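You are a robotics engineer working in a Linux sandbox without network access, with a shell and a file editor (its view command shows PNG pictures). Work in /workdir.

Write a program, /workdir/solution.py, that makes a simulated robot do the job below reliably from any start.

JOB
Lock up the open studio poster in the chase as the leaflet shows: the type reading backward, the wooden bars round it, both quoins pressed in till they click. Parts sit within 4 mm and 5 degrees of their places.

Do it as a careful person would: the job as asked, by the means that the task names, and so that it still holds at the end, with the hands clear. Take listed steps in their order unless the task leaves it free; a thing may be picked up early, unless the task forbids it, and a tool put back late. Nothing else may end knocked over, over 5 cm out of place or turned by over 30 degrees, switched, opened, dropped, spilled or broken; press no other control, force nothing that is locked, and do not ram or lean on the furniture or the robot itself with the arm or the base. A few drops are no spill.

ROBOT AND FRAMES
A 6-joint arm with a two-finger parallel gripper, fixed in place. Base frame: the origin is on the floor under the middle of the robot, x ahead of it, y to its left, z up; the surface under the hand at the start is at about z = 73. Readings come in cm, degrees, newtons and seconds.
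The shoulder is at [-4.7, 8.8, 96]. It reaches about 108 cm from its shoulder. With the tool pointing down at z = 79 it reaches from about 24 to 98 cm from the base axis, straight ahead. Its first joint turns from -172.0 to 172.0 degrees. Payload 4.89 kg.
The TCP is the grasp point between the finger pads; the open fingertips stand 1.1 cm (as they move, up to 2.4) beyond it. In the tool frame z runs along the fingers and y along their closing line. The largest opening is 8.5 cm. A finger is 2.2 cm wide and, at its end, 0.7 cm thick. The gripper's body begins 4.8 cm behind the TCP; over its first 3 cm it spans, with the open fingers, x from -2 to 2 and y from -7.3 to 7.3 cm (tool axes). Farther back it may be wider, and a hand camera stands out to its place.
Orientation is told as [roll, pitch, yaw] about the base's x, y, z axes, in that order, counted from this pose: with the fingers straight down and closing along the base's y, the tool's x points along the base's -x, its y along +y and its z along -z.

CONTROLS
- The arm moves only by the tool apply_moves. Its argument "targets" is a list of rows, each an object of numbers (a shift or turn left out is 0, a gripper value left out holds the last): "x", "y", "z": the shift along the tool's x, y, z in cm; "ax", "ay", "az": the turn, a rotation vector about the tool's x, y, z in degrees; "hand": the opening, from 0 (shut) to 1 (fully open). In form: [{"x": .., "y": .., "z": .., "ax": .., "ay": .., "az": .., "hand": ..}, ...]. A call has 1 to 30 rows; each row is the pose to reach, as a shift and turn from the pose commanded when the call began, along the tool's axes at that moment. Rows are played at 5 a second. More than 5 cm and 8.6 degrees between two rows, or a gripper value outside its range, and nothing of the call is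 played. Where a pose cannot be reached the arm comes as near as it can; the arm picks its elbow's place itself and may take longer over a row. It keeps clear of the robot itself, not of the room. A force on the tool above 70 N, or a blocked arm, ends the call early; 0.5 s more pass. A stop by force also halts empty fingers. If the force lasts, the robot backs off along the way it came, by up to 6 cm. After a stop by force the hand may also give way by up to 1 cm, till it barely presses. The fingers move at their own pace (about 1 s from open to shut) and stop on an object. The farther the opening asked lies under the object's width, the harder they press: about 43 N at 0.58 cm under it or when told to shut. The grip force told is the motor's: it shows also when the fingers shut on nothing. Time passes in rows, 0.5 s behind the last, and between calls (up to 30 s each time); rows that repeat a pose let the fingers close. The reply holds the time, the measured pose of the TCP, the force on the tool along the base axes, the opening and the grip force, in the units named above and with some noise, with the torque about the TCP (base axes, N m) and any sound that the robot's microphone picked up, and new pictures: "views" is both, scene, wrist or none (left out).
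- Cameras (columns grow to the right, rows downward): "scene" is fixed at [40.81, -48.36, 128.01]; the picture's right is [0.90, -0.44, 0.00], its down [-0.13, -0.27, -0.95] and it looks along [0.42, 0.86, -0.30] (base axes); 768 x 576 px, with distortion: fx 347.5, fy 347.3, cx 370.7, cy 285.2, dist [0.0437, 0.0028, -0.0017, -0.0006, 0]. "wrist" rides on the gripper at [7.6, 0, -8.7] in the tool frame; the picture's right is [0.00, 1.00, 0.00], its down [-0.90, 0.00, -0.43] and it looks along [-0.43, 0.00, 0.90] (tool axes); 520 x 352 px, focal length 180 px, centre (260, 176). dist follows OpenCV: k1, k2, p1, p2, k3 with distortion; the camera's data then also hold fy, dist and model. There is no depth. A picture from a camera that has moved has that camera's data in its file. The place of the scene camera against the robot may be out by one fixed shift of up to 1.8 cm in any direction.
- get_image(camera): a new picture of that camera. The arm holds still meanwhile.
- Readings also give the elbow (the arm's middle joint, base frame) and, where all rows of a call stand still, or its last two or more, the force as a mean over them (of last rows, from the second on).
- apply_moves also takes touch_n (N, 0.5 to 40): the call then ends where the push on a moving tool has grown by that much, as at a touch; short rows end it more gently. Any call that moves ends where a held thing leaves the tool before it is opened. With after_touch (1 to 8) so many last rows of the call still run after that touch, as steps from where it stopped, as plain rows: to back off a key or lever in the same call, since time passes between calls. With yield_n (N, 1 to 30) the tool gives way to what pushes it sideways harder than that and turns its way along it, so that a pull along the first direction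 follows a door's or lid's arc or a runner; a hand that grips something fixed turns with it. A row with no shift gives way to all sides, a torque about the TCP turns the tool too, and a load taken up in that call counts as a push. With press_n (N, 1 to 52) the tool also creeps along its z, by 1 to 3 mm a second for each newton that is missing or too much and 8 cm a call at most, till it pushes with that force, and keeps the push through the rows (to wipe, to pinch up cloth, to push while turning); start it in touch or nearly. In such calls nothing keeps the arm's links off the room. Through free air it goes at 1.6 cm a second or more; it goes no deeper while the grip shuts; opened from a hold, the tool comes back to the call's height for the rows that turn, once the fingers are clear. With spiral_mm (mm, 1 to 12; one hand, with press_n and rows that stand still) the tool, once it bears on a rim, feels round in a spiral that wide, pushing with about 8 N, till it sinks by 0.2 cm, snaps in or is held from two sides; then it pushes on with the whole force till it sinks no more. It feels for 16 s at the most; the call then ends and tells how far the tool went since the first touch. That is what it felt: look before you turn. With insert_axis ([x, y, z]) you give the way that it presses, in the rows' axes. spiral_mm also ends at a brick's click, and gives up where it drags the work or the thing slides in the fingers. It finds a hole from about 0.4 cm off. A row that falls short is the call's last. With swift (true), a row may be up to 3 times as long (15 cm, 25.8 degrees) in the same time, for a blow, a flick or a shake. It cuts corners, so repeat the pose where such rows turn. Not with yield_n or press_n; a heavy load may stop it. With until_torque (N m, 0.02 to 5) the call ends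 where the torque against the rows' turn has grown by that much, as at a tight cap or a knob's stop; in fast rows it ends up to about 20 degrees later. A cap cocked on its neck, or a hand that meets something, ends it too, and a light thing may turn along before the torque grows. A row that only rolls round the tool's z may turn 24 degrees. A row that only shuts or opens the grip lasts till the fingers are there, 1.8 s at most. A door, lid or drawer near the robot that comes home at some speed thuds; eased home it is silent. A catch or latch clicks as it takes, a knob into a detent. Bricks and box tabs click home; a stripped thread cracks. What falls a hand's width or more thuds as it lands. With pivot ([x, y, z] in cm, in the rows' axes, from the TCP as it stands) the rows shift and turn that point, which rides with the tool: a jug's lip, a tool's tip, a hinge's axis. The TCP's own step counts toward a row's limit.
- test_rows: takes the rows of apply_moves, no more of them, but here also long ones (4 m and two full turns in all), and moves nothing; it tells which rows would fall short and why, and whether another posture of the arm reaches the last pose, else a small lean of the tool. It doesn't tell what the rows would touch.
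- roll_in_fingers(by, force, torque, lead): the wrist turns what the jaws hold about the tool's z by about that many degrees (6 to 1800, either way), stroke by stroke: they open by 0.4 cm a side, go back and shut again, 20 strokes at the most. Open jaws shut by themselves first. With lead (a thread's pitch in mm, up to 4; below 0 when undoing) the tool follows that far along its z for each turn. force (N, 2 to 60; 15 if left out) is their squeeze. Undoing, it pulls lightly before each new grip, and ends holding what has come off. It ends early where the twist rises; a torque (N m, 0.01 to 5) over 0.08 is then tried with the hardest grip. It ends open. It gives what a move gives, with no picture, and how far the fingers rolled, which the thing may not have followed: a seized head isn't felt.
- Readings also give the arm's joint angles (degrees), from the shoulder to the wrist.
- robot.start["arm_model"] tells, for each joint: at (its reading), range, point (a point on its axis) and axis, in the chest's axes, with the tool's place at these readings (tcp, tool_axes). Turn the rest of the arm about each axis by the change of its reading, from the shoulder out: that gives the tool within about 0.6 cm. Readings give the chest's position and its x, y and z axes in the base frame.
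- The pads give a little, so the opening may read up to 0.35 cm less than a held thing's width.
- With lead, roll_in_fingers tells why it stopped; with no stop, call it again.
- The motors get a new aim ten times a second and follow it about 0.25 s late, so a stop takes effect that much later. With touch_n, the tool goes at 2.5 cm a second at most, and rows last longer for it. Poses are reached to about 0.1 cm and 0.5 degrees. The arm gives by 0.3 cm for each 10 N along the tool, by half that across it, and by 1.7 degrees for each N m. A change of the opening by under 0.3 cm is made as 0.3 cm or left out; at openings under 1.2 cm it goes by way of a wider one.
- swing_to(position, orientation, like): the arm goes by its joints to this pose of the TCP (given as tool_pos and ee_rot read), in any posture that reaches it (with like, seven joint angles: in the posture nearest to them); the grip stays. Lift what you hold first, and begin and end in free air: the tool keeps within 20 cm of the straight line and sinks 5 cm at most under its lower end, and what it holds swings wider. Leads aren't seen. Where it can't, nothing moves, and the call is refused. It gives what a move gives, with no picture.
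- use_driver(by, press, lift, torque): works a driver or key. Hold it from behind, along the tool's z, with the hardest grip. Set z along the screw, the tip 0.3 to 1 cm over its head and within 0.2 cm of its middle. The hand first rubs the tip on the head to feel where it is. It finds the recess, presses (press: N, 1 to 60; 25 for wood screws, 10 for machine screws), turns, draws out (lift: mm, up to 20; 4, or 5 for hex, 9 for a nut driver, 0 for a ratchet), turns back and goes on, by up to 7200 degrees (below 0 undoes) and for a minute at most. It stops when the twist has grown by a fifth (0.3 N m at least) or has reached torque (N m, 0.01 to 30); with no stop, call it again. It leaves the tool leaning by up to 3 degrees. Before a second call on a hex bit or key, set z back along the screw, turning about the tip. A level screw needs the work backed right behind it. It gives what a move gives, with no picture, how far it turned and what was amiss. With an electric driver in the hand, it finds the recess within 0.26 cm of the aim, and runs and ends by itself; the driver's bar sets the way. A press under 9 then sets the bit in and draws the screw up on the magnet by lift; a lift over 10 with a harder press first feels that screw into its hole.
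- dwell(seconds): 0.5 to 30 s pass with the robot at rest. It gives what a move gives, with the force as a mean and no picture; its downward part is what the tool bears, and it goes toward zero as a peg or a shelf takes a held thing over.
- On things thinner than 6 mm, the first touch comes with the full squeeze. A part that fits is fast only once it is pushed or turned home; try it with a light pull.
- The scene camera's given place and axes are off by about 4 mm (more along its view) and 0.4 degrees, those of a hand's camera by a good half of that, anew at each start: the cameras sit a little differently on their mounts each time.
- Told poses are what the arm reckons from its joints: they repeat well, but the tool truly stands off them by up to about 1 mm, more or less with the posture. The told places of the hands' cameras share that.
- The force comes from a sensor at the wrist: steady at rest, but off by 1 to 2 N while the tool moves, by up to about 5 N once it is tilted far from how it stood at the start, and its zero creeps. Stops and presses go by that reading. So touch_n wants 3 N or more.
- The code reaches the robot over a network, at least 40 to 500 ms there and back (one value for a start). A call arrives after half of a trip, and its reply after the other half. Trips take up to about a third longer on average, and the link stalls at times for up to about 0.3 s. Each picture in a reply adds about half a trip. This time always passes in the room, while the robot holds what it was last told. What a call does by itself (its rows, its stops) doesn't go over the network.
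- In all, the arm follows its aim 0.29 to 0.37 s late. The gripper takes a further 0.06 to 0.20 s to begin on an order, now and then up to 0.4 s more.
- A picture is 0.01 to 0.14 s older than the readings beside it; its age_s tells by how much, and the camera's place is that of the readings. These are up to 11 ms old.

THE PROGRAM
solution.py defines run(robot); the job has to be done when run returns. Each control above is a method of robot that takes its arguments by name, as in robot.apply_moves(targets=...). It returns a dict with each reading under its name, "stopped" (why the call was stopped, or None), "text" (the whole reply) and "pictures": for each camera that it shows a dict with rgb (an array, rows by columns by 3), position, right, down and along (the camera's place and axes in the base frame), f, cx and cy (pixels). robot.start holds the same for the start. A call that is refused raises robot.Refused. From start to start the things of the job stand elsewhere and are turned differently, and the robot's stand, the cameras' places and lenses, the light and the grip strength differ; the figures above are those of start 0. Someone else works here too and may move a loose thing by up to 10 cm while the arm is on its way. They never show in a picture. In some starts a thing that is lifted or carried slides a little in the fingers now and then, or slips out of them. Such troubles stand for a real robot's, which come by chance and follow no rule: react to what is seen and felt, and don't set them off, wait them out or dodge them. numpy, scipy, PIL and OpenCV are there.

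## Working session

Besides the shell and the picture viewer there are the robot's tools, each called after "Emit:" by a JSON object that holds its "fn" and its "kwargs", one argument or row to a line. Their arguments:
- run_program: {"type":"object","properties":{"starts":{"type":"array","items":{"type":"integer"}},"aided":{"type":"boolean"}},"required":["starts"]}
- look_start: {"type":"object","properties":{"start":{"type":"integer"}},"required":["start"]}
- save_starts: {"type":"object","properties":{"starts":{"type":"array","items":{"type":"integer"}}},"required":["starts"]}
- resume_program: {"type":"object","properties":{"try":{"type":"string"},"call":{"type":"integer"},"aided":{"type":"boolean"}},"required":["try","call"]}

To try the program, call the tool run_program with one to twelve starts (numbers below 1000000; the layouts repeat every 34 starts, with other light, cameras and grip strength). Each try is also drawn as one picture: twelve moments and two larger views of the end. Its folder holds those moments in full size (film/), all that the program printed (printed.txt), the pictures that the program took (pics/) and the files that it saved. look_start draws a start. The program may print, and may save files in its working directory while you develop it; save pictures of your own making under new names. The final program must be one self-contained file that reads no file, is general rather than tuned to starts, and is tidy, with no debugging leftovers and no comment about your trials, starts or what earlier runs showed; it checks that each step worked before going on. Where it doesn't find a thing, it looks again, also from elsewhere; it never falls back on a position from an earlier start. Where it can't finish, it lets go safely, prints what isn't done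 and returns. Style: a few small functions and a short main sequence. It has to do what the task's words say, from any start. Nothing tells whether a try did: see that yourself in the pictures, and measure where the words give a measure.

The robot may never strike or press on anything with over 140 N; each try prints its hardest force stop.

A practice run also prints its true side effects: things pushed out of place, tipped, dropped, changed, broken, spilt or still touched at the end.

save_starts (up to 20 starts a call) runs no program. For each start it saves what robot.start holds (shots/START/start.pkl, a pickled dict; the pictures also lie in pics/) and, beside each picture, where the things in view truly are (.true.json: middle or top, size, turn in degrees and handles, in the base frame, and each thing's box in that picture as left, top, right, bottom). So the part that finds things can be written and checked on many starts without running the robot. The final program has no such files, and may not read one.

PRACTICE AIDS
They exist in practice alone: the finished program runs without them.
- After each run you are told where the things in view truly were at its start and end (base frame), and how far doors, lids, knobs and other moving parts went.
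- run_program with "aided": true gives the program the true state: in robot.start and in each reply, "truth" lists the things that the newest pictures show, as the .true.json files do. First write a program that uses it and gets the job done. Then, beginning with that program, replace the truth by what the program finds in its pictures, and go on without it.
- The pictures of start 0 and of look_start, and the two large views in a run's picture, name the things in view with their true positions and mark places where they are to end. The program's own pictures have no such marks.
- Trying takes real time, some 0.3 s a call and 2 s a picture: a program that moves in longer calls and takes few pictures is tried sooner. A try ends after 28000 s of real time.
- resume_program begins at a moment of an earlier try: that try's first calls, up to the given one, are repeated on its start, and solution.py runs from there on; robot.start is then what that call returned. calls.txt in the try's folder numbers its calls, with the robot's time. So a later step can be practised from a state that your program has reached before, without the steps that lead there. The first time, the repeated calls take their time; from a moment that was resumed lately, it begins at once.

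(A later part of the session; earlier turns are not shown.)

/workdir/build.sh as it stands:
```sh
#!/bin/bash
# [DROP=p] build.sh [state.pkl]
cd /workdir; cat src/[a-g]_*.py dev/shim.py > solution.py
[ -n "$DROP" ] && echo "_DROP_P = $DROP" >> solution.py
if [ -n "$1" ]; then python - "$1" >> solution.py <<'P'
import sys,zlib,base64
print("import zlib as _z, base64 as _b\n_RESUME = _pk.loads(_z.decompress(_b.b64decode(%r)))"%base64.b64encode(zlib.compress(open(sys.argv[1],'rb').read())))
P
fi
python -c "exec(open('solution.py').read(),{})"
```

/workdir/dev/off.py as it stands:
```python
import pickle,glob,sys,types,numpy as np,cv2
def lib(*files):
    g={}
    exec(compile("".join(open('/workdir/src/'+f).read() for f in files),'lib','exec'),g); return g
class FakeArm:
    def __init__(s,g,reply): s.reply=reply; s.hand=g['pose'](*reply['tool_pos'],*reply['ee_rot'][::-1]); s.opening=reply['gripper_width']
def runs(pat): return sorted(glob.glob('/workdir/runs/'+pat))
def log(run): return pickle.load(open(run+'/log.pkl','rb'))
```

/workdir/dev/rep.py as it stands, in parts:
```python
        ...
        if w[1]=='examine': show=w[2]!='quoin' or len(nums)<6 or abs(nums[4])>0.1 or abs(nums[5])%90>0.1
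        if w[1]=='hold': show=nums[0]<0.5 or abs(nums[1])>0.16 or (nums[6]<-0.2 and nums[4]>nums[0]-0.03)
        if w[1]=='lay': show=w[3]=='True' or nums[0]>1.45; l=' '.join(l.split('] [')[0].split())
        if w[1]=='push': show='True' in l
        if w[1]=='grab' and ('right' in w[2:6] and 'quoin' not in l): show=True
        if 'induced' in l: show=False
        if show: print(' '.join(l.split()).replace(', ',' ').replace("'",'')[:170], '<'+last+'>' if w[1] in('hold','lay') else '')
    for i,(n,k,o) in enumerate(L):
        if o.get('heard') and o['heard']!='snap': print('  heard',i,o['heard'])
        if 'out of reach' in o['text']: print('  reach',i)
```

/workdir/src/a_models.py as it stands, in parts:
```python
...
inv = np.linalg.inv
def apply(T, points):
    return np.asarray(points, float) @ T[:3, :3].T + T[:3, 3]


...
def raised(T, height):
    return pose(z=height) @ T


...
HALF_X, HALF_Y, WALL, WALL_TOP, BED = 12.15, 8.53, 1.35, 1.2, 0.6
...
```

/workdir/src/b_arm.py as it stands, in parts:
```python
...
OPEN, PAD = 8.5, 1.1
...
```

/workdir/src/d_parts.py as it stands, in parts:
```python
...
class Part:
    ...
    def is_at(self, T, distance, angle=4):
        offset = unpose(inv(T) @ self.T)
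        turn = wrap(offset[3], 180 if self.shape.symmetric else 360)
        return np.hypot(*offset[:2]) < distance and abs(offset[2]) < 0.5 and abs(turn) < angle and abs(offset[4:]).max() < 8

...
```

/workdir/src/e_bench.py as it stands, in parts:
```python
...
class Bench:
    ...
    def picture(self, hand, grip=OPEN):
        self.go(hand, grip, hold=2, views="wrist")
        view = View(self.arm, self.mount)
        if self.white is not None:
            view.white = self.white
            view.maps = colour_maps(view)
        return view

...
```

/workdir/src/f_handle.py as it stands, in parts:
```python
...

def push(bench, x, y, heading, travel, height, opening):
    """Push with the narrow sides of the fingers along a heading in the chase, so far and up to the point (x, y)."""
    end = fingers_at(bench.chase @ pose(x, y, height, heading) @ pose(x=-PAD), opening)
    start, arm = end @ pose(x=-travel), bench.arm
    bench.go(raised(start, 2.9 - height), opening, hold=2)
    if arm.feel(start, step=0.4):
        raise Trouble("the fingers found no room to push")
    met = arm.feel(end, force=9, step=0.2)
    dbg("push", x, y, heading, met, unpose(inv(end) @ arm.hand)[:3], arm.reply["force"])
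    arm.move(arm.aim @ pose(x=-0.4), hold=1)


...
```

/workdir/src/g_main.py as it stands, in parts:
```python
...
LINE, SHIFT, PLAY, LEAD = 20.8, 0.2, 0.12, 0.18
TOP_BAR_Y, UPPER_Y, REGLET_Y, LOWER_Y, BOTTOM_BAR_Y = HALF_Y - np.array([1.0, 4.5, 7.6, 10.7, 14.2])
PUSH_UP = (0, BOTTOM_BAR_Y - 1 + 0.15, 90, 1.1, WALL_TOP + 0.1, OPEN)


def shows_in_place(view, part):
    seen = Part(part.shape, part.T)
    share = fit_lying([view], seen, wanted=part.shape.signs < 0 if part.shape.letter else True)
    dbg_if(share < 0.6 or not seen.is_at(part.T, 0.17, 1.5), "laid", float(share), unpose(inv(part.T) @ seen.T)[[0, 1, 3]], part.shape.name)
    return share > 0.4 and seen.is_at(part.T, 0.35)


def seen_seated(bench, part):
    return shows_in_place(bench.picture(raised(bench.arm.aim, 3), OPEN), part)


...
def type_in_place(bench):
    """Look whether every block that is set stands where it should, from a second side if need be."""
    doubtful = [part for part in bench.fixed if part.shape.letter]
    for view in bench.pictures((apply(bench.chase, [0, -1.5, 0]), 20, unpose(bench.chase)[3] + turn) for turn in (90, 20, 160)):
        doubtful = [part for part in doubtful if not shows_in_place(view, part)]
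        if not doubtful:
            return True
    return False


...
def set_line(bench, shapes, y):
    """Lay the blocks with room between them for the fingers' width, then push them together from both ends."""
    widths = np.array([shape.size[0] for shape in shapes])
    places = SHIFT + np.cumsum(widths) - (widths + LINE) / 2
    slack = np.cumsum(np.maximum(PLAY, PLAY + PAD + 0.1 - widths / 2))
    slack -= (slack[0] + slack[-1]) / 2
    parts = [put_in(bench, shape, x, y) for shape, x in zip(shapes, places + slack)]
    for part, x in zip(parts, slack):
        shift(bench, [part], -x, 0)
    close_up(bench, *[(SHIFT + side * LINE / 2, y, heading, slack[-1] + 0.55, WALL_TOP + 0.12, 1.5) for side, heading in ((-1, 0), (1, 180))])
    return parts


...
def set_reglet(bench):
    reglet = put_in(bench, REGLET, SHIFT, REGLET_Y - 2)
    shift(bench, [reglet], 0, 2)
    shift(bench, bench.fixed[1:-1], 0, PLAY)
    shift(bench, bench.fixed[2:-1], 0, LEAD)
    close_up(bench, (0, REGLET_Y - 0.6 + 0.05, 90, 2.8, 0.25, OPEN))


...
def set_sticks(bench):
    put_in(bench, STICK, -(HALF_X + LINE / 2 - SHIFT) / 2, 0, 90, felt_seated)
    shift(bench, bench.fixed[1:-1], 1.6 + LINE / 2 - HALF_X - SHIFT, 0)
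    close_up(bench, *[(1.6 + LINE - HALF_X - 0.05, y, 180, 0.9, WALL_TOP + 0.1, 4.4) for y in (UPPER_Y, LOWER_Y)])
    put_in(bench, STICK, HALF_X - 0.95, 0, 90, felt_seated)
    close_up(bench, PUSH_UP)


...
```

Emit:
{"fn": "run_program", "kwargs": {
  "starts": [16,17,18,19,34,35,36,47]
}}

```text
start 16: the program ran to its end; ended at 882 s after 406 calls; force stops 0; side effects: none; picture: runs/020_start16/film.png
truly, at the start (base frame, cm): long furniture bar middle [72.9, 41.3, 73.8], turned -30.0 degrees; star type block middle [21.9, 47.6, 74.2], turned -26.0 degrees; letter o type block middle [8.1, 68.5, 74.2], turned 31.0 degrees; letter p type block middle [32.7, 92.7, 74.2], turned 4.0 degrees; letter e type block middle [32.3, 34.5, 74.2], turned 138.0 degrees; letter n type block middle [58.2, 56.5, 74.2], turned 95.0 degrees; star type block middle [36.8, 51.3, 74.2], turned -44.0 degrees; thin reglet middle [65.7, 26.1, 73.8], turned 50.0 degrees; letter s type block middle [38.0, 83.6, 74.2], turned 154.0 degrees; letter t type block middle [12.3, 55.8, 74.2], turned -146.0 degrees; letter u type block middle [38.1, 30.1, 74.2], turned 51.0 degrees; letter d type block middle [28.0, 41.0, 74.2], turned -131.0 degrees; letter i type block middle [44.7, 25.2, 74.2], turned -177.0 degrees; letter o type block middle [27.4, 62.3, 74.2], turned -22.0 degrees; long furniture bar middle [69.9, 13.6, 73.8], turned 46.0 degrees; side stick middle [84.2, 13.9, 73.8], turned 65.0 degrees
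truly, at the end (base frame, cm): long furniture bar middle [49.3, 34.6, 74.4], turned -45.0 degrees; star type block middle [62.5, 35.1, 74.8], turned -45.0 degrees; letter o type block middle [45.9, 42.9, 74.8], turned -45.0 degrees; letter p type block middle [57.3, 40.3, 74.8], turned -45.0 degrees; letter e type block middle [55.2, 42.4, 74.8], turned -45.0 degrees; letter n type block middle [52.5, 45.0, 74.8], turned -45.0 degrees; star type block middle [49.9, 47.7, 74.8], turned 135.0 degrees; thin reglet middle [54.0, 39.3, 74.4], turned -45.0 degrees; letter s type block middle [57.9, 30.9, 74.8], turned 135.0 degrees; letter t type block middle [55.4, 33.4, 74.8], turned -45.0 degrees; letter u type block middle [52.8, 36.0, 74.8], turned -45.0 degrees; letter d type block middle [50.1, 38.8, 74.8], turned -45.0 degrees; letter i type block middle [48.0, 40.8, 74.8], turned 135.0 degrees; letter o type block middle [59.9, 37.7, 74.8], turned -45.0 degrees; long furniture bar middle [58.6, 43.9, 74.4], turned -45.0 degrees; side stick middle [45.4, 46.6, 74.4], turned 45.0 degrees
The forme is locked up.
cpu 43

start 17: the program ran to its end; ended at 816 s after 372 calls; force stops 0; side effects: none; picture: runs/020_start17/film.png
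truly, at the start (base frame, cm): long furniture bar middle [81.0, 41.3, 73.8], turned -126.0 degrees; star type block middle [35.2, 71.4, 74.2], turned 40.0 degrees; letter o type block middle [40.9, 43.0, 74.2], turned -173.0 degrees; letter p type block middle [19.4, 81.3, 74.2], turned 91.0 degrees; letter e type block middle [35.1, 50.1, 74.2], turned 59.0 degrees; letter n type block middle [59.1, 73.0, 74.2], turned -60.0 degrees; star type block middle [29.5, 80.8, 74.2], turned -116.0 degrees; thin reglet middle [69.6, 11.8, 73.8], turned 124.0 degrees; letter s type block middle [48.1, 73.0, 74.2], turned 130.0 degrees; letter t type block middle [20.3, 61.2, 74.2], turned -78.0 degrees; letter u type block middle [37.8, 63.8, 74.2], turned 124.0 degrees; letter d type block middle [14.6, 66.7, 74.2], turned 141.0 degrees; letter i type block middle [27.7, 67.9, 74.2], turned -65.0 degrees; letter o type block middle [29.1, 94.1, 74.2], turned -32.0 degrees; long furniture bar middle [78.8, 30.8, 73.8], turned 49.0 degrees; side stick middle [89.0, 31.1, 73.8], turned -140.0 degrees
truly, at the end (base frame, cm): long furniture bar middle [52.8, 45.2, 74.4], turned 135.0 degrees; star type block middle [53.4, 58.3, 74.8], turned -45.0 degrees; letter o type block middle [63.4, 48.3, 74.8], turned 135.0 degrees; letter p type block middle [60.8, 50.9, 74.8], turned -45.0 degrees; letter e type block middle [58.7, 53.0, 74.8], turned -45.0 degrees; letter n type block middle [56.1, 55.6, 74.8], turned 135.0 degrees; star type block middle [66.0, 45.7, 74.8], turned 135.0 degrees; thin reglet middle [57.5, 49.9, 74.4], turned 135.0 degrees; letter s type block middle [61.5, 41.5, 74.8], turned -45.0 degrees; letter t type block middle [59.0, 44.0, 74.8],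 turned -45.0 degrees; letter u type block middle [56.4, 46.6, 74.8], turned -45.0 degrees; letter d type block middle [53.6, 49.4, 74.8], turned -45.0 degrees; letter i type block middle [51.6, 51.4, 74.8], turned 135.0 degrees; letter o type block middle [49.4, 53.5, 74.8], turned 135.0 degrees; long furniture bar middle [62.2, 54.5, 74.4], turned -45.0 degrees; side stick middle [48.9, 57.2, 74.4], turned -135.0 degrees
The forme is locked up.
cpu 33

start 18: the program ran to its end; ended at 829 s after 342 calls; force stops 0; side effects: none; picture: runs/020_start18/film.png
truly, at the start (base frame, cm): long furniture bar middle [47.3, -70.9, 73.8], turned -125.0 degrees; star type block middle [88.2, -35.0, 74.2], turned 164.0 degrees; letter o type block middle [63.3, -11.2, 74.2], turned 16.0 degrees; letter p type block middle [59.9, -39.0, 74.2], turned -128.0 degrees; letter e type block middle [34.7, -34.1, 74.2], turned 110.0 degrees; letter n type block middle [57.4, -58.6, 74.2], turned 152.0 degrees; star type block middle [53.8, -17.7, 74.2], turned 94.0 degrees; thin reglet middle [29.2, -67.1, 73.8], turned -39.0 degrees; letter s type block middle [67.9, -34.3, 74.2], turned 166.0 degrees; letter t type block middle [71.0, -22.3, 74.2], turned 64.0 degrees; letter u type block middle [77.0, -7.4, 74.2], turned -40.0 degrees; letter d type block middle [52.0, -29.8, 74.2], turned -139.0 degrees; letter i type block middle [89.8, -27.4, 74.2], turned 54.0 degrees; letter o type block middle [40.2, -28.7, 74.2], turned 108.0 degrees; long furniture bar middle [29.6, -78.0, 73.8], turned -49.0 degrees; side stick middle [15.5, -78.0, 73.8], turned 146.0 degrees
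truly, at the end (base frame, cm): long furniture bar middle [38.1, -45.7, 74.4], turned -135.0 degrees; star type block middle [38.7, -58.9, 74.8], turned 45.0 degrees; letter o type block middle [46.5, -42.3, 74.8], turned -135.0 degrees; letter p type block middle [43.9, -53.7, 74.8], turned -135.0 degrees; letter e type block middle [46.0, -51.6, 74.8], turned -135.0 degrees; letter n type block middle [48.6, -49.0, 74.8], turned 45.0 degrees; star type block middle [51.3, -46.3, 74.8], turned 45.0 degrees; thin reglet middle [42.8, -50.4, 74.4], turned -135.0 degrees; letter s type block middle [34.5, -54.4, 74.8], turned 45.0 degrees; letter t type block middle [36.9, -51.9, 74.8], turned -135.0 degrees; letter u type block middle [39.5, -49.3, 74.8], turned -135.0 degrees; letter d type block middle [42.3, -46.5, 74.8], turned -135.0 degrees; letter i type block middle [44.4, -44.5, 74.8], turned -135.0 degrees; letter o type block middle [41.2, -56.4, 74.8], turned 45.0 degrees; long furniture bar middle [47.5, -55.1, 74.4], turned -135.0 degrees; side stick middle [50.1, -41.8, 74.4], turned 135.0 degrees
The forme is locked up.
cpu 29

start 19: the program ran to its end; ended at 850 s after 363 calls; force stops 0; side effects: none; picture: runs/020_start19/film.png
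truly, at the start (base frame, cm): long furniture bar middle [75.2, 50.2, 73.8], turned -52.0 degrees; star type block middle [46.8, 74.4, 74.2], turned -77.0 degrees; letter o type block middle [36.9, 64.5, 74.2], turned 47.0 degrees; letter p type block middle [20.6, 76.6, 74.2], turned 67.0 degrees; letter e type block middle [46.3, 28.8, 74.2], turned 124.0 degrees; letter n type block middle [10.5, 65.3, 74.2], turned -112.0 degrees; star type block middle [33.1, 79.6, 74.2], turned -31.0 degrees; thin reglet middle [67.1, 30.4, 73.8], turned 34.0 degrees; letter s type block middle [33.6, 57.5, 74.2], turned -20.0 degrees; letter t type block middle [40.2, 35.1, 74.2], turned -148.0 degrees; letter u type block middle [44.0, 66.6, 74.2], turned 27.0 degrees; letter d type block middle [38.3, 85.9, 74.2], turned -85.0 degrees; letter i type block middle [33.4, 42.0, 74.2], turned 80.0 degrees; letter o type block middle [20.2, 63.1, 74.2], turned 94.0 degrees; long furniture bar middle [72.7, 23.2, 73.8], turned 45.0 degrees; side stick middle [79.8, 21.3, 73.8], turned 43.0 degrees
truly, at the end (base frame, cm): long furniture bar middle [49.3, 41.6, 74.4], turned -45.0 degrees; star type block middle [49.8, 54.8, 74.8], turned 135.0 degrees; letter o type block middle [59.9, 44.8, 74.8], turned -45.0 degrees; letter p type block middle [57.3, 47.4, 74.8], turned -45.0 degrees; letter e type block middle [55.1, 49.5, 74.8], turned -45.0 degrees; letter n type block middle [52.5, 52.1, 74.8], turned 135.0 degrees; star type block middle [62.4, 42.2, 74.8], turned 135.0 degrees; thin reglet middle [54.0, 46.3, 74.4], turned -45.0 degrees; letter s type block middle [57.9, 38.0, 74.8], turned -45.0 degrees; letter t type block middle [55.4, 40.4, 74.8], turned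 -45.0 degrees; letter u type block middle [52.8, 43.1, 74.8], turned -45.0 degrees; letter d type block middle [50.1, 45.8, 74.8], turned -45.0 degrees; letter i type block middle [48.0, 47.9, 74.8], turned -45.0 degrees; letter o type block middle [45.9, 50.0, 74.8], turned -45.0 degrees; long furniture bar middle [58.6, 51.0, 74.4], turned -45.0 degrees; side stick middle [45.4, 53.6, 74.4], turned 45.0 degrees
The forme is locked up.
cpu 31

start 34: the program ran to its end; ended at 664 s after 352 calls; force stops 0; side effects: none; picture: runs/020_start34/film.png
truly, at the start (base frame, cm): long furniture bar middle [64.2, 7.0, 73.8], turned 127.0 degrees; star type block middle [34.6, 39.1, 74.2], turned -41.0 degrees; letter o type block middle [36.3, 59.8, 74.2], turned -94.0 degrees; letter p type block middle [60.5, 52.6, 74.2], turned 162.0 degrees; letter e type block middle [46.6, 22.1, 74.2], turned -69.0 degrees; letter n type block middle [32.4, 84.6, 74.2], turned 41.0 degrees; star type block middle [38.7, 74.8, 74.2], turned -29.0 degrees; thin reglet middle [75.4, 23.2, 73.8], turned -143.0 degrees; letter s type block middle [49.1, 57.4, 74.2], turned 32.0 degrees; letter t type block middle [33.4, 51.3, 74.2], turned 110.0 degrees; letter u type block middle [20.6, 59.9, 74.2], turned -88.0 degrees; letter d type block middle [32.5, 69.9, 74.2], turned 32.0 degrees; letter i type block middle [51.1, 16.7, 74.2], turned 84.0 degrees; letter o type block middle [50.2, 66.9, 74.2], turned -154.0 degrees; long furniture bar middle [82.8, 20.8, 73.8], turned 47.0 degrees; side stick middle [87.8, 18.0, 73.8], turned 40.0 degrees
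truly, at the end (base frame, cm): long furniture bar middle [62.4, 40.1, 74.4], turned 135.0 degrees; star type block middle [53.6, 44.0, 74.8], turned -45.0 degrees; letter o type block middle [49.2, 39.4, 74.8], turned 135.0 degrees; letter p type block middle [61.0, 36.6, 74.8], turned -45.0 degrees; letter e type block middle [58.9, 38.7, 74.8], turned -45.0 degrees; letter n type block middle [56.3, 41.3, 74.8], turned -45.0 degrees; star type block middle [66.2, 31.4, 74.8], turned -45.0 degrees; thin reglet middle [57.7, 35.5, 74.4], turned 135.0 degrees; letter s type block middle [49.1, 57.4, 74.2], turned 32.0 degrees; letter t type block middle [33.4, 51.3, 74.2], turned 110.0 degrees; letter u type block middle [20.6, 59.9, 74.2], turned -88.0 degrees; letter d type block middle [50.5, 18.7, 74.2], turned -45.0 degrees; letter i type block middle [52.0, 36.9, 74.8], turned -45.0 degrees; letter o type block middle [63.6, 33.9, 74.8], turned 135.0 degrees; long furniture bar middle [82.8, 20.8, 73.8], turned 47.0 degrees; side stick middle [87.8, 18.0, 73.8], turned 40.0 degrees
Stopped: the letter D could not be put in. Not done: set lower line, set bottom bar, set sticks, set quoins, check forme
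cpu 23

start 35: the program ran to its end; ended at 808 s after 365 calls; force stops 0; side effects: none; picture: runs/020_start35/film.png
truly, at the start (base frame, cm): long furniture bar middle [64.6, 43.7, 73.8], turned 53.0 degrees; star type block middle [30.4, 84.5, 74.2], turned 120.0 degrees; letter o type block middle [34.6, 79.3, 74.2], turned 153.0 degrees; letter p type block middle [17.0, 72.6, 74.2], turned -62.0 degrees; letter e type block middle [31.0, 45.0, 74.2], turned 101.0 degrees; letter n type block middle [56.6, 66.2, 74.2], turned 136.0 degrees; star type block middle [29.8, 72.9, 74.2], turned 57.0 degrees; thin reglet middle [65.6, 37.6, 73.8], turned 45.0 degrees; letter s type block middle [18.9, 62.8, 74.2], turned 109.0 degrees; letter t type block middle [3.2, 73.1, 74.2], turned 61.0 degrees; letter u type block middle [32.6, 97.7, 74.2], turned -60.0 degrees; letter d type block middle [22.2, 82.3, 74.2], turned 133.0 degrees; letter i type block middle [37.4, 68.6, 74.2], turned 136.0 degrees; letter o type block middle [40.5, 94.1, 74.2], turned -36.0 degrees; long furniture bar middle [70.1, 35.1, 73.8], turned 54.0 degrees; side stick middle [84.1, 31.2, 73.8], turned 108.0 degrees
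truly, at the end (base frame, cm): long furniture bar middle [42.2, 48.7, 74.4], turned -45.0 degrees; star type block middle [55.4, 49.3, 74.8], turned -45.0 degrees; letter o type block middle [52.8, 51.8, 74.8], turned 135.0 degrees; letter p type block middle [50.2, 54.4, 74.8], turned -45.0 degrees; letter e type block middle [48.1, 56.6, 74.8], turned -45.0 degrees; letter n type block middle [45.5, 59.2, 74.8], turned 135.0 degrees; star type block middle [42.8, 61.9, 74.8], turned -45.0 degrees; thin reglet middle [46.9, 53.4, 74.4], turned -45.0 degrees; letter s type block middle [50.9, 45.0, 74.8], turned -45.0 degrees; letter t type block middle [48.4, 47.5, 74.8], turned -45.0 degrees; letter u type block middle [45.8, 50.1, 74.8], turned -45.0 degrees; letter d type block middle [43.0, 52.9, 74.8], turned -45.0 degrees; letter i type block middle [40.9, 54.9, 74.8], turned -45.0 degrees; letter o type block middle [38.8, 57.1, 74.8], turned 135.0 degrees; long furniture bar middle [51.5, 58.1, 74.4], turned -45.0 degrees; side stick middle [38.3, 60.7, 74.4], turned -135.0 degrees
The forme is locked up.
cpu 30

start 36: the program ran to its end; ended at 843 s after 364 calls; force stops 0; side effects: none; picture: runs/020_start36/film.png
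truly, at the start (base frame, cm): long furniture bar middle [54.3, 57.9, 73.8], turned -40.0 degrees; star type block middle [24.6, 89.4, 74.2], turned -32.0 degrees; letter o type block middle [23.4, 58.6, 74.2], turned 70.0 degrees; letter p type block middle [16.1, 64.4, 74.2], turned -70.0 degrees; letter e type block middle [3.8, 79.6, 74.2], turned 133.0 degrees; letter n type block middle [23.8, 76.7, 74.2], turned -28.0 degrees; star type block middle [17.9, 72.3, 74.2], turned -115.0 degrees; thin reglet middle [53.2, 33.2, 73.8], turned -146.0 degrees; letter s type block middle [31.5, 66.8, 74.2], turned 16.0 degrees; letter t type block middle [28.2, 40.5, 74.2], turned -66.0 degrees; letter u type block middle [16.3, 52.0, 74.2], turned 159.0 degrees; letter d type block middle [5.5, 66.2, 74.2], turned -115.0 degrees; letter i type block middle [40.7, 29.8, 74.2], turned -15.0 degrees; letter o type block middle [45.2, 78.7, 74.2], turned 15.0 degrees; long furniture bar middle [64.1, 28.5, 73.8], turned 43.0 degrees; side stick middle [81.9, 24.9, 73.8], turned 129.0 degrees
truly, at the end (base frame, cm): long furniture bar middle [38.7, 45.2, 74.4], turned -45.0 degrees; star type block middle [51.8, 45.8, 74.8], turned 135.0 degrees; letter o type block middle [49.3, 48.3, 74.8], turned -45.0 degrees; letter p type block middle [46.7, 50.9, 74.8], turned -45.0 degrees; letter e type block middle [44.6, 53.0, 74.8], turned -45.0 degrees; letter n type block middle [41.9, 55.7, 74.8], turned 135.0 degrees; star type block middle [39.3, 58.3, 74.8], turned 135.0 degrees; thin reglet middle [43.3, 49.9, 74.4], turned 135.0 degrees; letter s type block middle [47.3, 41.5, 74.8], turned -45.0 degrees; letter t type block middle [44.8, 44.0, 74.8], turned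 -45.0 degrees; letter u type block middle [42.2, 46.6, 74.8], turned -45.0 degrees; letter d type block middle [39.5, 49.4, 74.8], turned -45.0 degrees; letter i type block middle [37.4, 51.4, 74.8], turned -45.0 degrees; letter o type block middle [35.3, 53.5, 74.8], turned -45.0 degrees; long furniture bar middle [48.0, 54.5, 74.4], turned -45.0 degrees; side stick middle [34.8, 57.2, 74.4], turned -135.0 degrees
The forme is locked up.
cpu 32

start 47: the program ran to its end; ended at 944 s after 398 calls; force stops 0; side effects: none; picture: runs/020_start47/film.png
truly, at the start (base frame, cm): long furniture bar middle [59.7, 54.4, 73.8], turned 123.0 degrees; star type block middle [13.1, 69.3, 74.2], turned 110.0 degrees; letter o type block middle [20.2, 54.7, 74.2], turned -32.0 degrees; letter p type block middle [17.1, 89.9, 74.2], turned 73.0 degrees; letter e type block middle [34.8, 81.2, 74.2], turned 102.0 degrees; letter n type block middle [37.5, 66.0, 74.2], turned -54.0 degrees; star type block middle [5.4, 75.6, 74.2], turned 27.0 degrees; thin reglet middle [55.2, 30.7, 73.8], turned 48.0 degrees; letter s type block middle [43.5, 71.5, 74.2], turned -15.0 degrees; letter t type block middle [27.4, 60.2, 74.2], turned -143.0 degrees; letter u type block middle [27.1, 41.8, 74.2], turned 104.0 degrees; letter d type block middle [27.2, 90.5, 74.2], turned 70.0 degrees; letter i type block middle [10.4, 58.7, 74.2], turned 20.0 degrees; letter o type block middle [14.6, 81.1, 74.2], turned -99.0 degrees; long furniture bar middle [61.8, 31.3, 73.8], turned 45.0 degrees; side stick middle [87.7, 21.7, 73.8], turned 85.0 degrees
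truly, at the end (base frame, cm): long furniture bar middle [42.2, 41.6, 74.4], turned -45.0 degrees; star type block middle [42.8, 54.8, 74.8], turned -45.0 degrees; letter o type block middle [52.8, 44.8, 74.8], turned 135.0 degrees; letter p type block middle [50.2, 47.4, 74.8], turned -45.0 degrees; letter e type block middle [48.1, 49.5, 74.8], turned -45.0 degrees; letter n type block middle [45.5, 52.1, 74.8], turned 135.0 degrees; star type block middle [55.4, 42.2, 74.8], turned -45.0 degrees; thin reglet middle [46.9, 46.3, 74.4], turned -45.0 degrees; letter s type block middle [50.9, 38.0, 74.8], turned -45.0 degrees; letter t type block middle [48.4, 40.4, 74.8], turned -45.0 degrees; letter u type block middle [45.8, 43.1, 74.8], turned -45.0 degrees; letter d type block middle [43.0, 45.8, 74.8], turned -45.0 degrees; letter i type block middle [40.9, 47.9, 74.8], turned -45.0 degrees; letter o type block middle [38.8, 50.0, 74.8], turned 135.0 degrees; long furniture bar middle [51.5, 51.0, 74.4], turned -45.0 degrees; side stick middle [54.2, 37.7, 74.4], turned 45.0 degrees
The forme is locked up.
cpu 38
```

```bash
cd /workdir && python dev/rep.py runs/020_*
```

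```text
== runs/020_start16 407 calls The forme is locked up. | cpu 43
[34] not confirmed star [(star -20.7 -2.8 -178.8 0.0) (letter O -35.3 -1.7 -157.0 0.0)] 
[35] not confirmed star [(star -20.8 -2.8 -179.5 0.0)] 
[94] TROUBLE the fingers met something on their way to the letter O 
[99] examine letter O [[-35.2 4.2 -0.6 24.3 0.0 -0.0]] 
[104] TROUBLE the letter O did not come up stopped in row 3: the held thing left the tool; the commande 
[109] examine letter O [[-34.7 4.3 -0.6 23.1 -0.0 -0.0]] 
[126] hold 0.45 [-0.2 0.01 -0.02] 0.92 [ 0. -0.3 0.21] 5.0 <star fit>
[227] laid 0.77 [ 0.04 -0.01 1.89] letter S 
[284] laid 0.97 [ 0.03 -0.29 -0.18] letter O 
[328] TROUBLE the arm was held up on its way stopped in row 5: the held thing left the tool; the commande 
[339] hold 0.97 [-0.16 -0.01 0.03] 0.97 [ 0. -0.25 0.03] 3.6 <quoin fit>
[372] TROUBLE the arm was held up on its way stopped in row 8: the held thing left the tool; the commande 
[383] TROUBLE the arm was held up on its way stopped in row 3: the held thing left the tool; the commande 
[394] hold 0.91 [-0.14 -0.01 0.02] 0.97 [-0.03 -0.22 0. ] 3.6 <quoin fit>
== runs/020_start17 373 calls The forme is locked up. | cpu 33
[26] TROUBLE the fingers met something on their way to the furniture bar 
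[31] examine furniture bar [[26.1 11.4 -0.6 -85.8 -0.0 -0.0]] 
[181] laid 0.94 [0.01 0.19 0.92] letter I 
== runs/020_start18 343 calls The forme is locked up. | cpu 29
[231] hold 0.92 [-0.17 0.01 -0.06] 0.77 [-0. 0.15 -0.06] 1.61 <side stick>
== runs/020_start19 364 calls The forme is locked up. | cpu 31
[38] TROUBLE the fingers missed the star 
[43] examine star [[-19.5 17.7 -0.6 149.4 -0.0 0.0]] 
== runs/020_start34 353 calls Stopped: the letter D could not be put in. Not done: set lower line, set bottom bar, set sticks, set quoins, check forme | cpu 23
[94] hold 0.54 [-0.14 0.03 0.07] 0.8 [ 0.03 -0.25 0.17] 4.99 <star fit>
[115] TROUBLE the fingers met something on their way to the reglet 
[120] examine reglet [[20.1 10.4 -0.6 -97.6 -0.0 0.0]] 
[160] laid 0.94 [ 0.34 0.11 -1.58] letter I 
[160] TROUBLE not seated letter I 
[163] examine letter I [[-4.8 -2.3 0.0 178.2 -0.0 -0.0]] 
[165] laid 0.94 [ 0.33 0.09 -1.56] letter I 
[171] hold 0.35 [-0.3 -0.06 1.89] 0.6 [ 0.05 -0.62 0.56] 4.99 <letter D>
[173] lay 0.03 True [ 0.01 -0.02 2.27 0.08 0.2 0.1 <letter D>
[175] lay 0.03 True [-0.04 -0.14 2.28 0.08 0.2 0.1 <letter D>
[177] lay 0.03 True [-0.05 0.08 2.26 0.08 0.2 0.1 <letter D>
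[179] lay 0.03 True [ 0.1 -0.03 2.3 -0.32 -0.3 -0.2 <letter D>
[181] lay 0.03 True [-0.12 0.03 2.29 -0.32 -0.3 -0.2 <letter D>
[183] lay 0.03 True [-0.05 -0.01 2.29 0.08 0.2 0.1 <letter D>
[185] lay 0.03 True [0.07 0.02 2.26 0.08 0.2 0.1 <letter D>
[187] lay 0.03 True [ 0.01 -0.18 2.29 0.08 0.2 0.1 <letter D>
[189] lay 0.03 True [0.04 0.25 2.3 0.08 0.2 0.1 <letter D>
[189] TROUBLE the letter D does not go into its place stopped in row 7: the force on the tool changed by as much a 
[204] lay 0.54 True [-0.02 0.05 2.31 -0.04 -0.1 0.2 <letter D>
[206] lay 0.54 True [ 0.06 -0.12 2.3 -0.04 0.2 -0.1 <letter D>
[208] lay 0.54 True [ 0.03 0.07 2.3 -0.04 0.2 -0.1 <letter D>
[210] lay 0.54 True [ 0.06 -0.02 2.32 -0.04 0.2 -0.1 <letter D>
[212] lay 0.54 True [-0.08 0.04 2.31 -0.04 -0.3 0. <letter D>
[214] lay 0.54 True [-0.06 -0.04 2.29 -0.04 -0.1 0. <letter D>
[216] lay 0.54 True [ 0.05 0.06 2.31 -0.04 -0.1 0. <letter D>
[218] lay 0.54 True [ 0. -0.19 2.29 -0.04 -0.1 0. <letter D>
[220] lay 0.54 True [-0.01 0.22 2.32 -0.04 -0.1 0. <letter D>
[220] TROUBLE the letter D does not go into its place stopped in row 6: the force on the tool changed by as much a 
[235] lay 0.54 True [ 0.02 0.04 2.39 0.2 0.2 -0.2 <letter D>
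[237] lay 0.54 True [ 0.08 -0.1 2.35 -0.3 0.3 0.1 <letter D>
[239] lay 0.54 True [-0.01 0.08 2.35 -0.3 0.3 0.1 <letter D>
[241] lay 0.54 True [ 0.06 -0.04 2.38 0.2 -0.2 0.2 <letter D>
[243] lay 0.54 True [-0.06 0.04 2.37 0.2 -0.2 0.2 <letter D>
[245] lay 0.54 True [-0.03 -0.08 2.37 -0.3 -0.2 -0.2 <letter D>
[247] lay 0.54 True [ 0.08 0.06 2.36 0.2 0.3 -0.3 <letter D>
[249] lay 0.54 True [ 0.03 -0.19 2.38 0.2 -0.1 0.3 <letter D>
[251] lay 0.54 True [-0.06 0.22 2.37 -0.3 -0.2 -0.2 <letter D>
[251] TROUBLE the letter D does not go into its place stopped in row 6: the force on the tool changed by as much a 
[266] lay 0.54 True [ 0.01 0.04 2.28 -0.01 -0.2 -0.1 <letter D>
[268] lay 0.54 True [ 0.05 -0.1 2.25 -0.01 0.3 -0.1 <letter D>
[270] lay 0.54 True [-0.02 0.08 2.25 -0.01 0.3 -0.1 <letter D>
[272] lay 0.54 True [ 0.04 -0.05 2.25 -0.01 -0.1 -0. <letter D>
[274] lay 0.54 True [-0.07 0.03 2.25 -0.01 -0.2 -0. <letter D>
[276] lay 0.54 True [-0.04 -0.08 2.26 -0.01 -0.1 -0. <letter D>
[278] lay 0.54 True [ 0.05 0.04 2.26 -0.01 -0.2 -0. <letter D>
[280] lay 0.54 True [-0.02 -0.16 2.22 -0.01 0.3 -0.1 <letter D>
[282] lay 0.54 True [ 0.02 0.15 2.24 -0.01 0.3 -0.1 <letter D>
[282] TROUBLE the letter D does not go into its place stopped in row 6: the force on the tool changed by as much a 
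[297] lay 0.54 True [ 0.06 0.01 2.3 0.03 -0.1 0.1 <letter D>
[299] lay 0.54 True [-0.03 -0.14 2.29 0.03 -0.1 0.1 <letter D>
[301] lay 0.54 True [ 0.04 0.1 2.28 0.03 0.4 -0. <letter D>
[303] lay 0.54 True [ 0.05 -0.02 2.3 0.03 -0.1 0.1 <letter D>
[305] lay 0.54 True [-0.08 0.03 2.3 0.03 -0.1 0.1 <letter D>
[307] lay 0.54 True [-0.03 -0.09 2.31 0.03 -0.1 0.1 <letter D>
[309] lay 0.54 True [ 0.12 0.06 2.3 0.03 -0.1 0.1 <letter D>
[311] lay 0.54 True [-0.02 -0.21 2.26 0.03 0.4 -0. <letter D>
[313] lay 0.54 True [-0.02 0.25 2.29 0.03 0.1 -0. <letter D>
[313] TROUBLE the letter D does not go into its place stopped in row 6: the force on the tool changed by as much a 
[328] lay 0.54 True [-0.06 0.04 2.36 0.1 0.1 0.2 <letter D>
[330] lay 0.54 True [-0.01 -0.08 2.37 0.1 0.1 0.2 <letter D>
[332] lay 0.54 True [-0.07 0.12 2.37 0.1 -0.1 -0.2 <letter D>
[334] lay 0.54 True [-0.01 -0.07 2.35 0.1 0. -0.2 <letter D>
[336] lay 0.54 True [-0.14 0.02 2.39 0.1 0.1 0.2 <letter D>
[338] lay 0.54 True [-0.11 -0.02 2.39 0.1 0.1 0.2 <letter D>
[340] lay 0.54 True [ 0.07 0.03 2.35 0.1 0. -0.2 <letter D>
[342] lay 0.54 True [-0. -0.23 2.36 0.1 0. -0.2 <letter D>
[344] lay 0.54 True [ 0.03 0.21 2.37 -0.4 0.1 0.2 <letter D>
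[344] TROUBLE the letter D does not go into its place stopped in row 7: the force on the tool changed by as much a 
== runs/020_start35 366 calls The forme is locked up. | cpu 30
[72] hold 0.63 [-0.23 0.01 -0.09] 0.85 [ 0.02 -0.41 -0.14] 5.0 <letter P>
[162] laid 1.0 [0.01 0.04 1.68] letter I 
[201] hold 0.65 [-0.35 -0.06 -0.03] 0.83 [ 0.01 -0.46 0.13] 5.0 <letter T>
[248] not confirmed side stick [(side stick 41.9 11.5 152.6 0.0)] 
[275] laid 1.0 [ 0. -0.31 0.02] letter O 
== runs/020_start36 365 calls The forme is locked up. | cpu 32
[60] TROUBLE the fingers missed the letter E 
[65] examine letter E [[-46.2 -11.0 -0.6 176.3 0.0 -0.0]] 
[229] not confirmed furniture bar [(furniture bar 1.1 14.2 -174.9 0.0)] 
[274] laid 0.94 [ 0.04 -0.28 0.26] letter O 
== runs/020_start47 399 calls The forme is locked up. | cpu 38
[167] TROUBLE the letter D did not come up stopped in row 3: the held thing left the tool; the commande 
[172] examine letter D [[-37.1 4.0 -0.6 -5.0 -0.0 0.0]] 
[229] not confirmed furniture bar [(furniture bar 3.2 15.6 167.6 0.0) (quoin 18.2 20.3 14.7 90.0)] 
[234] TROUBLE the furniture bar did not come up stopped in row 3: the held thing left the tool; the commande 
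[239] examine furniture bar [[3.3 15.6 -0.6 168.6 -0.0 -0.0]] 
[284] laid 0.92 [ 0.04 -0.28 0.39] letter O 
[323] not confirmed quoin [(quoin 25.0 4.0 58.0 -0.0)] 
[329] TROUBLE the arm was held up on its way stopped in row 6: the held thing left the tool; the commande 
```

```bash
cd /workdir && awk -F'[][]' '$2>=140 && $2<=172' runs/020_start34/dbg.txt | grep -v fits | cut -c1-200; cat dev/pics.py; cat dev/calls.py; ls runs/020_start34/pics | sed -n '1,200p' | grep -c png
```

```text
[144] hold 0.71 [-0.05  0.04  0.13] 0.74 [ 0.04 -0.11  0.13] 4.99
[146] lay 0.39 False [-0.02  0.03  0.45 -0.22  0.1   0.  ] [-0.6, -0.4, 1.7]
[150] grab letter I fit [  8.8  -17.11   2.68 129.12  -0.     0.  ] 
[155] hold 0.95 [ 0.04  0.05 -0.03] 0.9 [ 0.07  0.04 -0.06] 4.99
[157] lay 0.54 False [ 0.04  0.03  0.51 -0.1  -0.1  -0.2 ] [-0.1, 0.1, 0.2]
[160] laid 0.94 [ 0.34  0.11 -1.58] letter I
[160] TROUBLE not seated letter I
[163] examine letter I [[-4.8, -2.3, 0.0, 178.2, -0.0, -0.0]] 
[165] laid 0.94 [ 0.33  0.09 -1.56] letter I
[166] grab letter D fit [-41.95   7.36   2.68  77.18  -0.     0.  ] 
[171] hold 0.35 [-0.3  -0.06  1.89] 0.6 [ 0.05 -0.62  0.56] 4.99
from off import *
from PIL import Image
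cols=int(sys.argv[1]); sc=float(sys.argv[2]); ims=[]
for a in sys.argv[3:]:
    run,*calls=a.split(':'); L=log(runs(run)[0])
    for i in map(int,calls):
        while 'wrist' not in L[i][2].get('pictures',{}): i-=1
        im=cv2.resize(L[i][2]['pictures']['wrist']['rgb'][:290],None,fx=sc,fy=sc,interpolation=cv2.INTER_CUBIC); cv2.putText(im,run[-2:]+':'+str(i),(3,15),0,.5,(255,255,0)); ims.append(im)
while len(ims)%cols: ims.append(0*ims[0])
Image.fromarray(np.vstack([np.hstack(ims[i:i+cols]) for i in range(0,len(ims),cols)])).save('/tmp/m.png')
from off import *
L=log(sys.argv[1]); a,b=int(sys.argv[2]),int(sys.argv[3])
for i in range(a,min(b+1,len(L))):
    n,k,o=L[i]; print(i,o['time_s'],len(k.get('targets',[])),{x:y for x,y in k.items() if x!='targets'},o['tool_pos'],o['ee_rot'],'F',o['force'],'w',o['gripper_width'],o['grasp_force'],o['stopped'] or '',[l for l in o['text'].split('\n') if 'sound' in l or 'hear' in l])
72
```

```bash
cd /workdir && python dev/calls.py runs/020_start34 155 160 | cut -c1-230; python dev/pics.py 2 1.3 020_start34:149:155:160:163
```

```text
155 352.2 19 {'views': 'wrist'} [51.69, 36.98, 80.14] [0.3, 0.0, -45.1] F [-0.2, -0.1, 0.1] w 4.99 32.0  []
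156 353.6 2 {} [51.64, 36.88, 79.43] [-0.2, -0.1, -45.0] F [0.2, 0.7, 0.4] w 4.99 32.4  []
157 357.3 15 {'touch_n': 4.0} [51.65, 36.93, 77.26] [-0.2, -0.1, -45.1] F [-0.1, 0.1, 0.2] w 4.99 32.6  []
158 358.8 3 {} [51.65, 36.93, 77.26] [-0.2, -0.1, -45.1] F [-0.2, 0.0, 0.4] w 5.48 0.0  []
159 360.1 3 {} [51.64, 36.93, 79.8] [-0.1, -0.1, -45.1] F [-0.7, 0.4, -0.2] w 5.48 0.1  []
160 361.5 3 {'views': 'wrist'} [51.62, 36.89, 82.75] [-0.1, -0.1, -45.1] F [0.0, -0.2, -0.2] w 8.47 0.0  []
```

View /tmp/m.png

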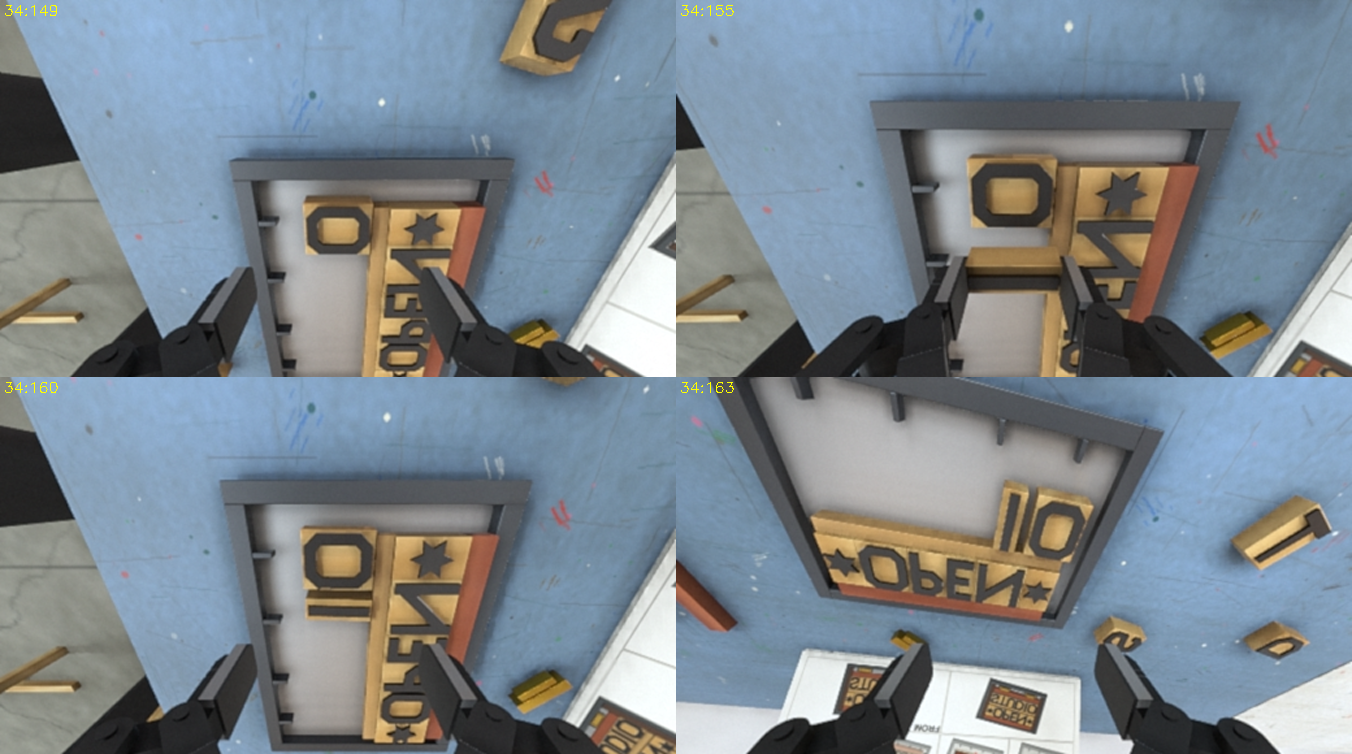

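```bash
cd /workdir && python - <<'P'
def sub(f,a,b,n=1):
    s=open(f).read(); assert s.count(a)==n,(f,a,s.count(a)); open(f,'w').write(s.replace(a,b))
f='src/g_main.py'
sub(f,'''def shows_in_place(view, part):
    seen''','''def seen_in_place(view, part):
    """A part as a picture shows it, if that is near where it should be."""
    seen''')
sub(f,'''    return share > 0.4 and seen.is_at(part.T, 0.35)
''','''    return seen if share > 0.4 and seen.is_at(part.T, 0.35) else None
''')
sub(f,'''    return shows_in_place(bench.picture(raised(bench.arm.aim, 3), OPEN), part)
''','''    """Look at a part just laid, and push it back where it stands out into the room of a later one."""
    seen = seen_in_place(bench.picture(raised(bench.arm.aim, 3), OPEN), part)
    if seen is None:
        return False
    (x, y), (length, width, _) = (inv(bench.chase) @ part.T)[:2, 3], part.shape.size
    side, outline = 1 if part.shape.letter else -1, apply(inv(part.T), seen.corners)
    if max(side * outline[:, 0]) > length / 2 + PLAY:
        push(bench, x + side * length / 2, y, 90 + 90 * side, max(width - 2, 0))
    if max(-outline[:, 1]) > width / 2 + PLAY:
        push(bench, x, y - width / 2, 90, np.clip(length - 2, 0, OPEN))
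    return True
''')
sub(f,'not shows_in_place(view, part)','not seen_in_place(view, part)')
sub(f,'PUSH_UP = (0, BOTTOM_BAR_Y - 1 + 0.15, 90, 1.1, WALL_TOP + 0.1, OPEN)','PUSH_UP = (0, BOTTOM_BAR_Y - 1 + 0.15, 90, OPEN)')
sub(f,'(SHIFT + side * LINE / 2, y, heading, slack[-1] + 0.55, WALL_TOP + 0.12, 1.5)','(SHIFT + side * LINE / 2, y, heading, 1.5)')
sub(f,'(0, REGLET_Y - 0.6 + 0.05, 90, 2.8, 0.25, OPEN)','(0, REGLET_Y - 0.6 + 0.05, 90, OPEN, 2.8, 0.25)')
sub(f,'y, 180, 0.9, WALL_TOP + 0.1, 4.4)','y, 180, 4.4)')
f='src/f_handle.py'
sub(f,'def push(bench, x, y, heading, travel, height, opening):','def push(bench, x, y, heading, opening, travel=1.1, height=WALL_TOP + 0.11):')
P
./build.sh runs/020_start34/state6.pkl; grep -n "STEP 6" runs/020_start34/dbg.txt; grep -h "laid" runs/02*/dbg.txt | wc -l
```

```text
41:[138] STEP 6 set_lower_line
9
```

Emit:
{"fn": "resume_program", "kwargs": {
  "try": "020_start34",
  "call": 138
}}

```text
start 34: the program ran to its end; ended at 798 s after 221 calls; force stops 0; side effects: none; picture: runs/021_start34/film.png
truly, at the start (base frame, cm): long furniture bar middle [64.2, 7.0, 73.8], turned 127.0 degrees; star type block middle [34.6, 39.1, 74.2], turned -41.0 degrees; letter o type block middle [36.3, 59.8, 74.2], turned -94.0 degrees; letter p type block middle [60.5, 52.6, 74.2], turned 162.0 degrees; letter e type block middle [46.6, 22.1, 74.2], turned -69.0 degrees; letter n type block middle [32.4, 84.6, 74.2], turned 41.0 degrees; star type block middle [38.7, 74.8, 74.2], turned -29.0 degrees; thin reglet middle [75.4, 23.2, 73.8], turned -143.0 degrees; letter s type block middle [49.1, 57.4, 74.2], turned 32.0 degrees; letter t type block middle [33.4, 51.3, 74.2], turned 110.0 degrees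; letter u type block middle [20.6, 59.9, 74.2], turned -88.0 degrees; letter d type block middle [32.5, 69.9, 74.2], turned 32.0 degrees; letter i type block middle [51.1, 16.7, 74.2], turned 84.0 degrees; letter o type block middle [50.2, 66.9, 74.2], turned -154.0 degrees; long furniture bar middle [82.8, 20.8, 73.8], turned 47.0 degrees; side stick middle [87.8, 18.0, 73.8], turned 40.0 degrees
truly, at the end (base frame, cm): long furniture bar middle [62.2, 40.4, 74.4], turned 135.0 degrees; star type block middle [53.4, 44.2, 74.8], turned -45.0 degrees; letter o type block middle [49.4, 39.4, 74.8], turned 135.0 degrees; letter p type block middle [60.8, 36.8, 74.8], turned -45.0 degrees; letter e type block middle [58.7, 38.9, 74.8], turned -45.0 degrees; letter n type block middle [56.1, 41.5, 74.8], turned -45.0 degrees; star type block middle [66.0, 31.6, 74.8], turned -45.0 degrees; thin reglet middle [57.5, 35.7, 74.4], turned 135.0 degrees; letter s type block middle [61.5, 27.4, 74.8], turned -45.0 degrees; letter t type block middle [59.0, 29.8, 74.8], turned -45.0 degrees; letter u type block middle [56.4, 32.5, 74.8], turned -45.0 degrees; letter d type block middle [53.6, 35.2, 74.8], turned -45.0 degrees; letter i type block middle [51.5, 37.3, 74.8], turned -45.0 degrees; letter o type block middle [63.4, 34.2, 74.8], turned 135.0 degrees; long furniture bar middle [52.8, 31.0, 74.4], turned -45.0 degrees; side stick middle [48.9, 43.0, 74.4], turned 45.0 degrees
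The forme is locked up.
cpu 15
```

```bash
cd /workdir && python dev/rep.py runs/021_*; grep "push\|laid" runs/021_start34/dbg.txt | cut -c1-150
```

```text
== runs/021_start34 222 calls The forme is locked up. | cpu 15
[28] hold 0.45 [-0.25 -0.08 0.96] 0.6 [ 0.06 -0.51 1.04] 4.99 <letter D>
[33] laid 0.61 [ 0.09 0.1 -1.57] letter D 
[167] not confirmed quoin [(quoin 17.1 13.9 59.4 0.0)] 
[168] not confirmed quoin [(quoin 17.0 14.0 61.4 0.0)] 
[174] hold 0.58 [-0.19 -0.03 0.18] 1.0 [ 0.02 -0.38 0.08] 3.61 <quoin fit>
[33] laid 0.61 [ 0.09  0.1  -1.57] letter D
[36] push -0.11 -2.35 180 False [-0.03 -0.07  0.01] [0.1, -0.7, 0.0]
[74] push -10.2 -2.35 0 False [ 0.09 -0.02  0.01] [-0.1, 0.4, -0.1]
[80] push 10.6 -2.35 180 False [-0.07  0.    0.01] [0.8, -0.4, 0.1]
[98] push 0 -6.52 90 False [-0.18 -0.03 -0.02] [-4.4, -4.7, 0.4]
[119] push 10.2 4.03 180 False [-0.14 -0.05  0.01] [3.1, -2.6, 0.2]
[125] push 10.2 -2.17 180 False [-0.13 -0.01 -0.02] [1.4, -2.7, -0.3]
[146] push 0 -6.52 90 False [-0.17 -0.01  0.04] [-2.7, -4.0, 0.5]
```

```bash
cd /workdir && python - <<'P'
s=open('dev/rep.py').read()
s=s.replace("show=nums[0]<0.5 or abs(nums[1])>0.16 or (nums[6]<-0.2 and nums[4]>nums[0]-0.03)","show=max(nums[0],nums[4])<0.55")
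s=s.replace("        if 'induced' in l: show=False\n","""        if w[1]=='lay':
            nl=nl+1 if show else 0; show=show and nl in(1,9)
        if w[1]=='laid': show=not('letter O' in l and nums[2]<-0.15 and abs(nums[1])<0.1)
        if w[1]=='examine' and len(nums)>=6 and nums[2]==-0.6 and nums[4]==0 and nums[5]==0: show=False
        if w[1]=='not': show=False
        if 'left the tool' in l: l=w[0]+' slip '+last
        if 'induced' in l: show=False
""")
open('dev/rep.py','w').write(s)
P
./build.sh
```

```text
(no output)
```

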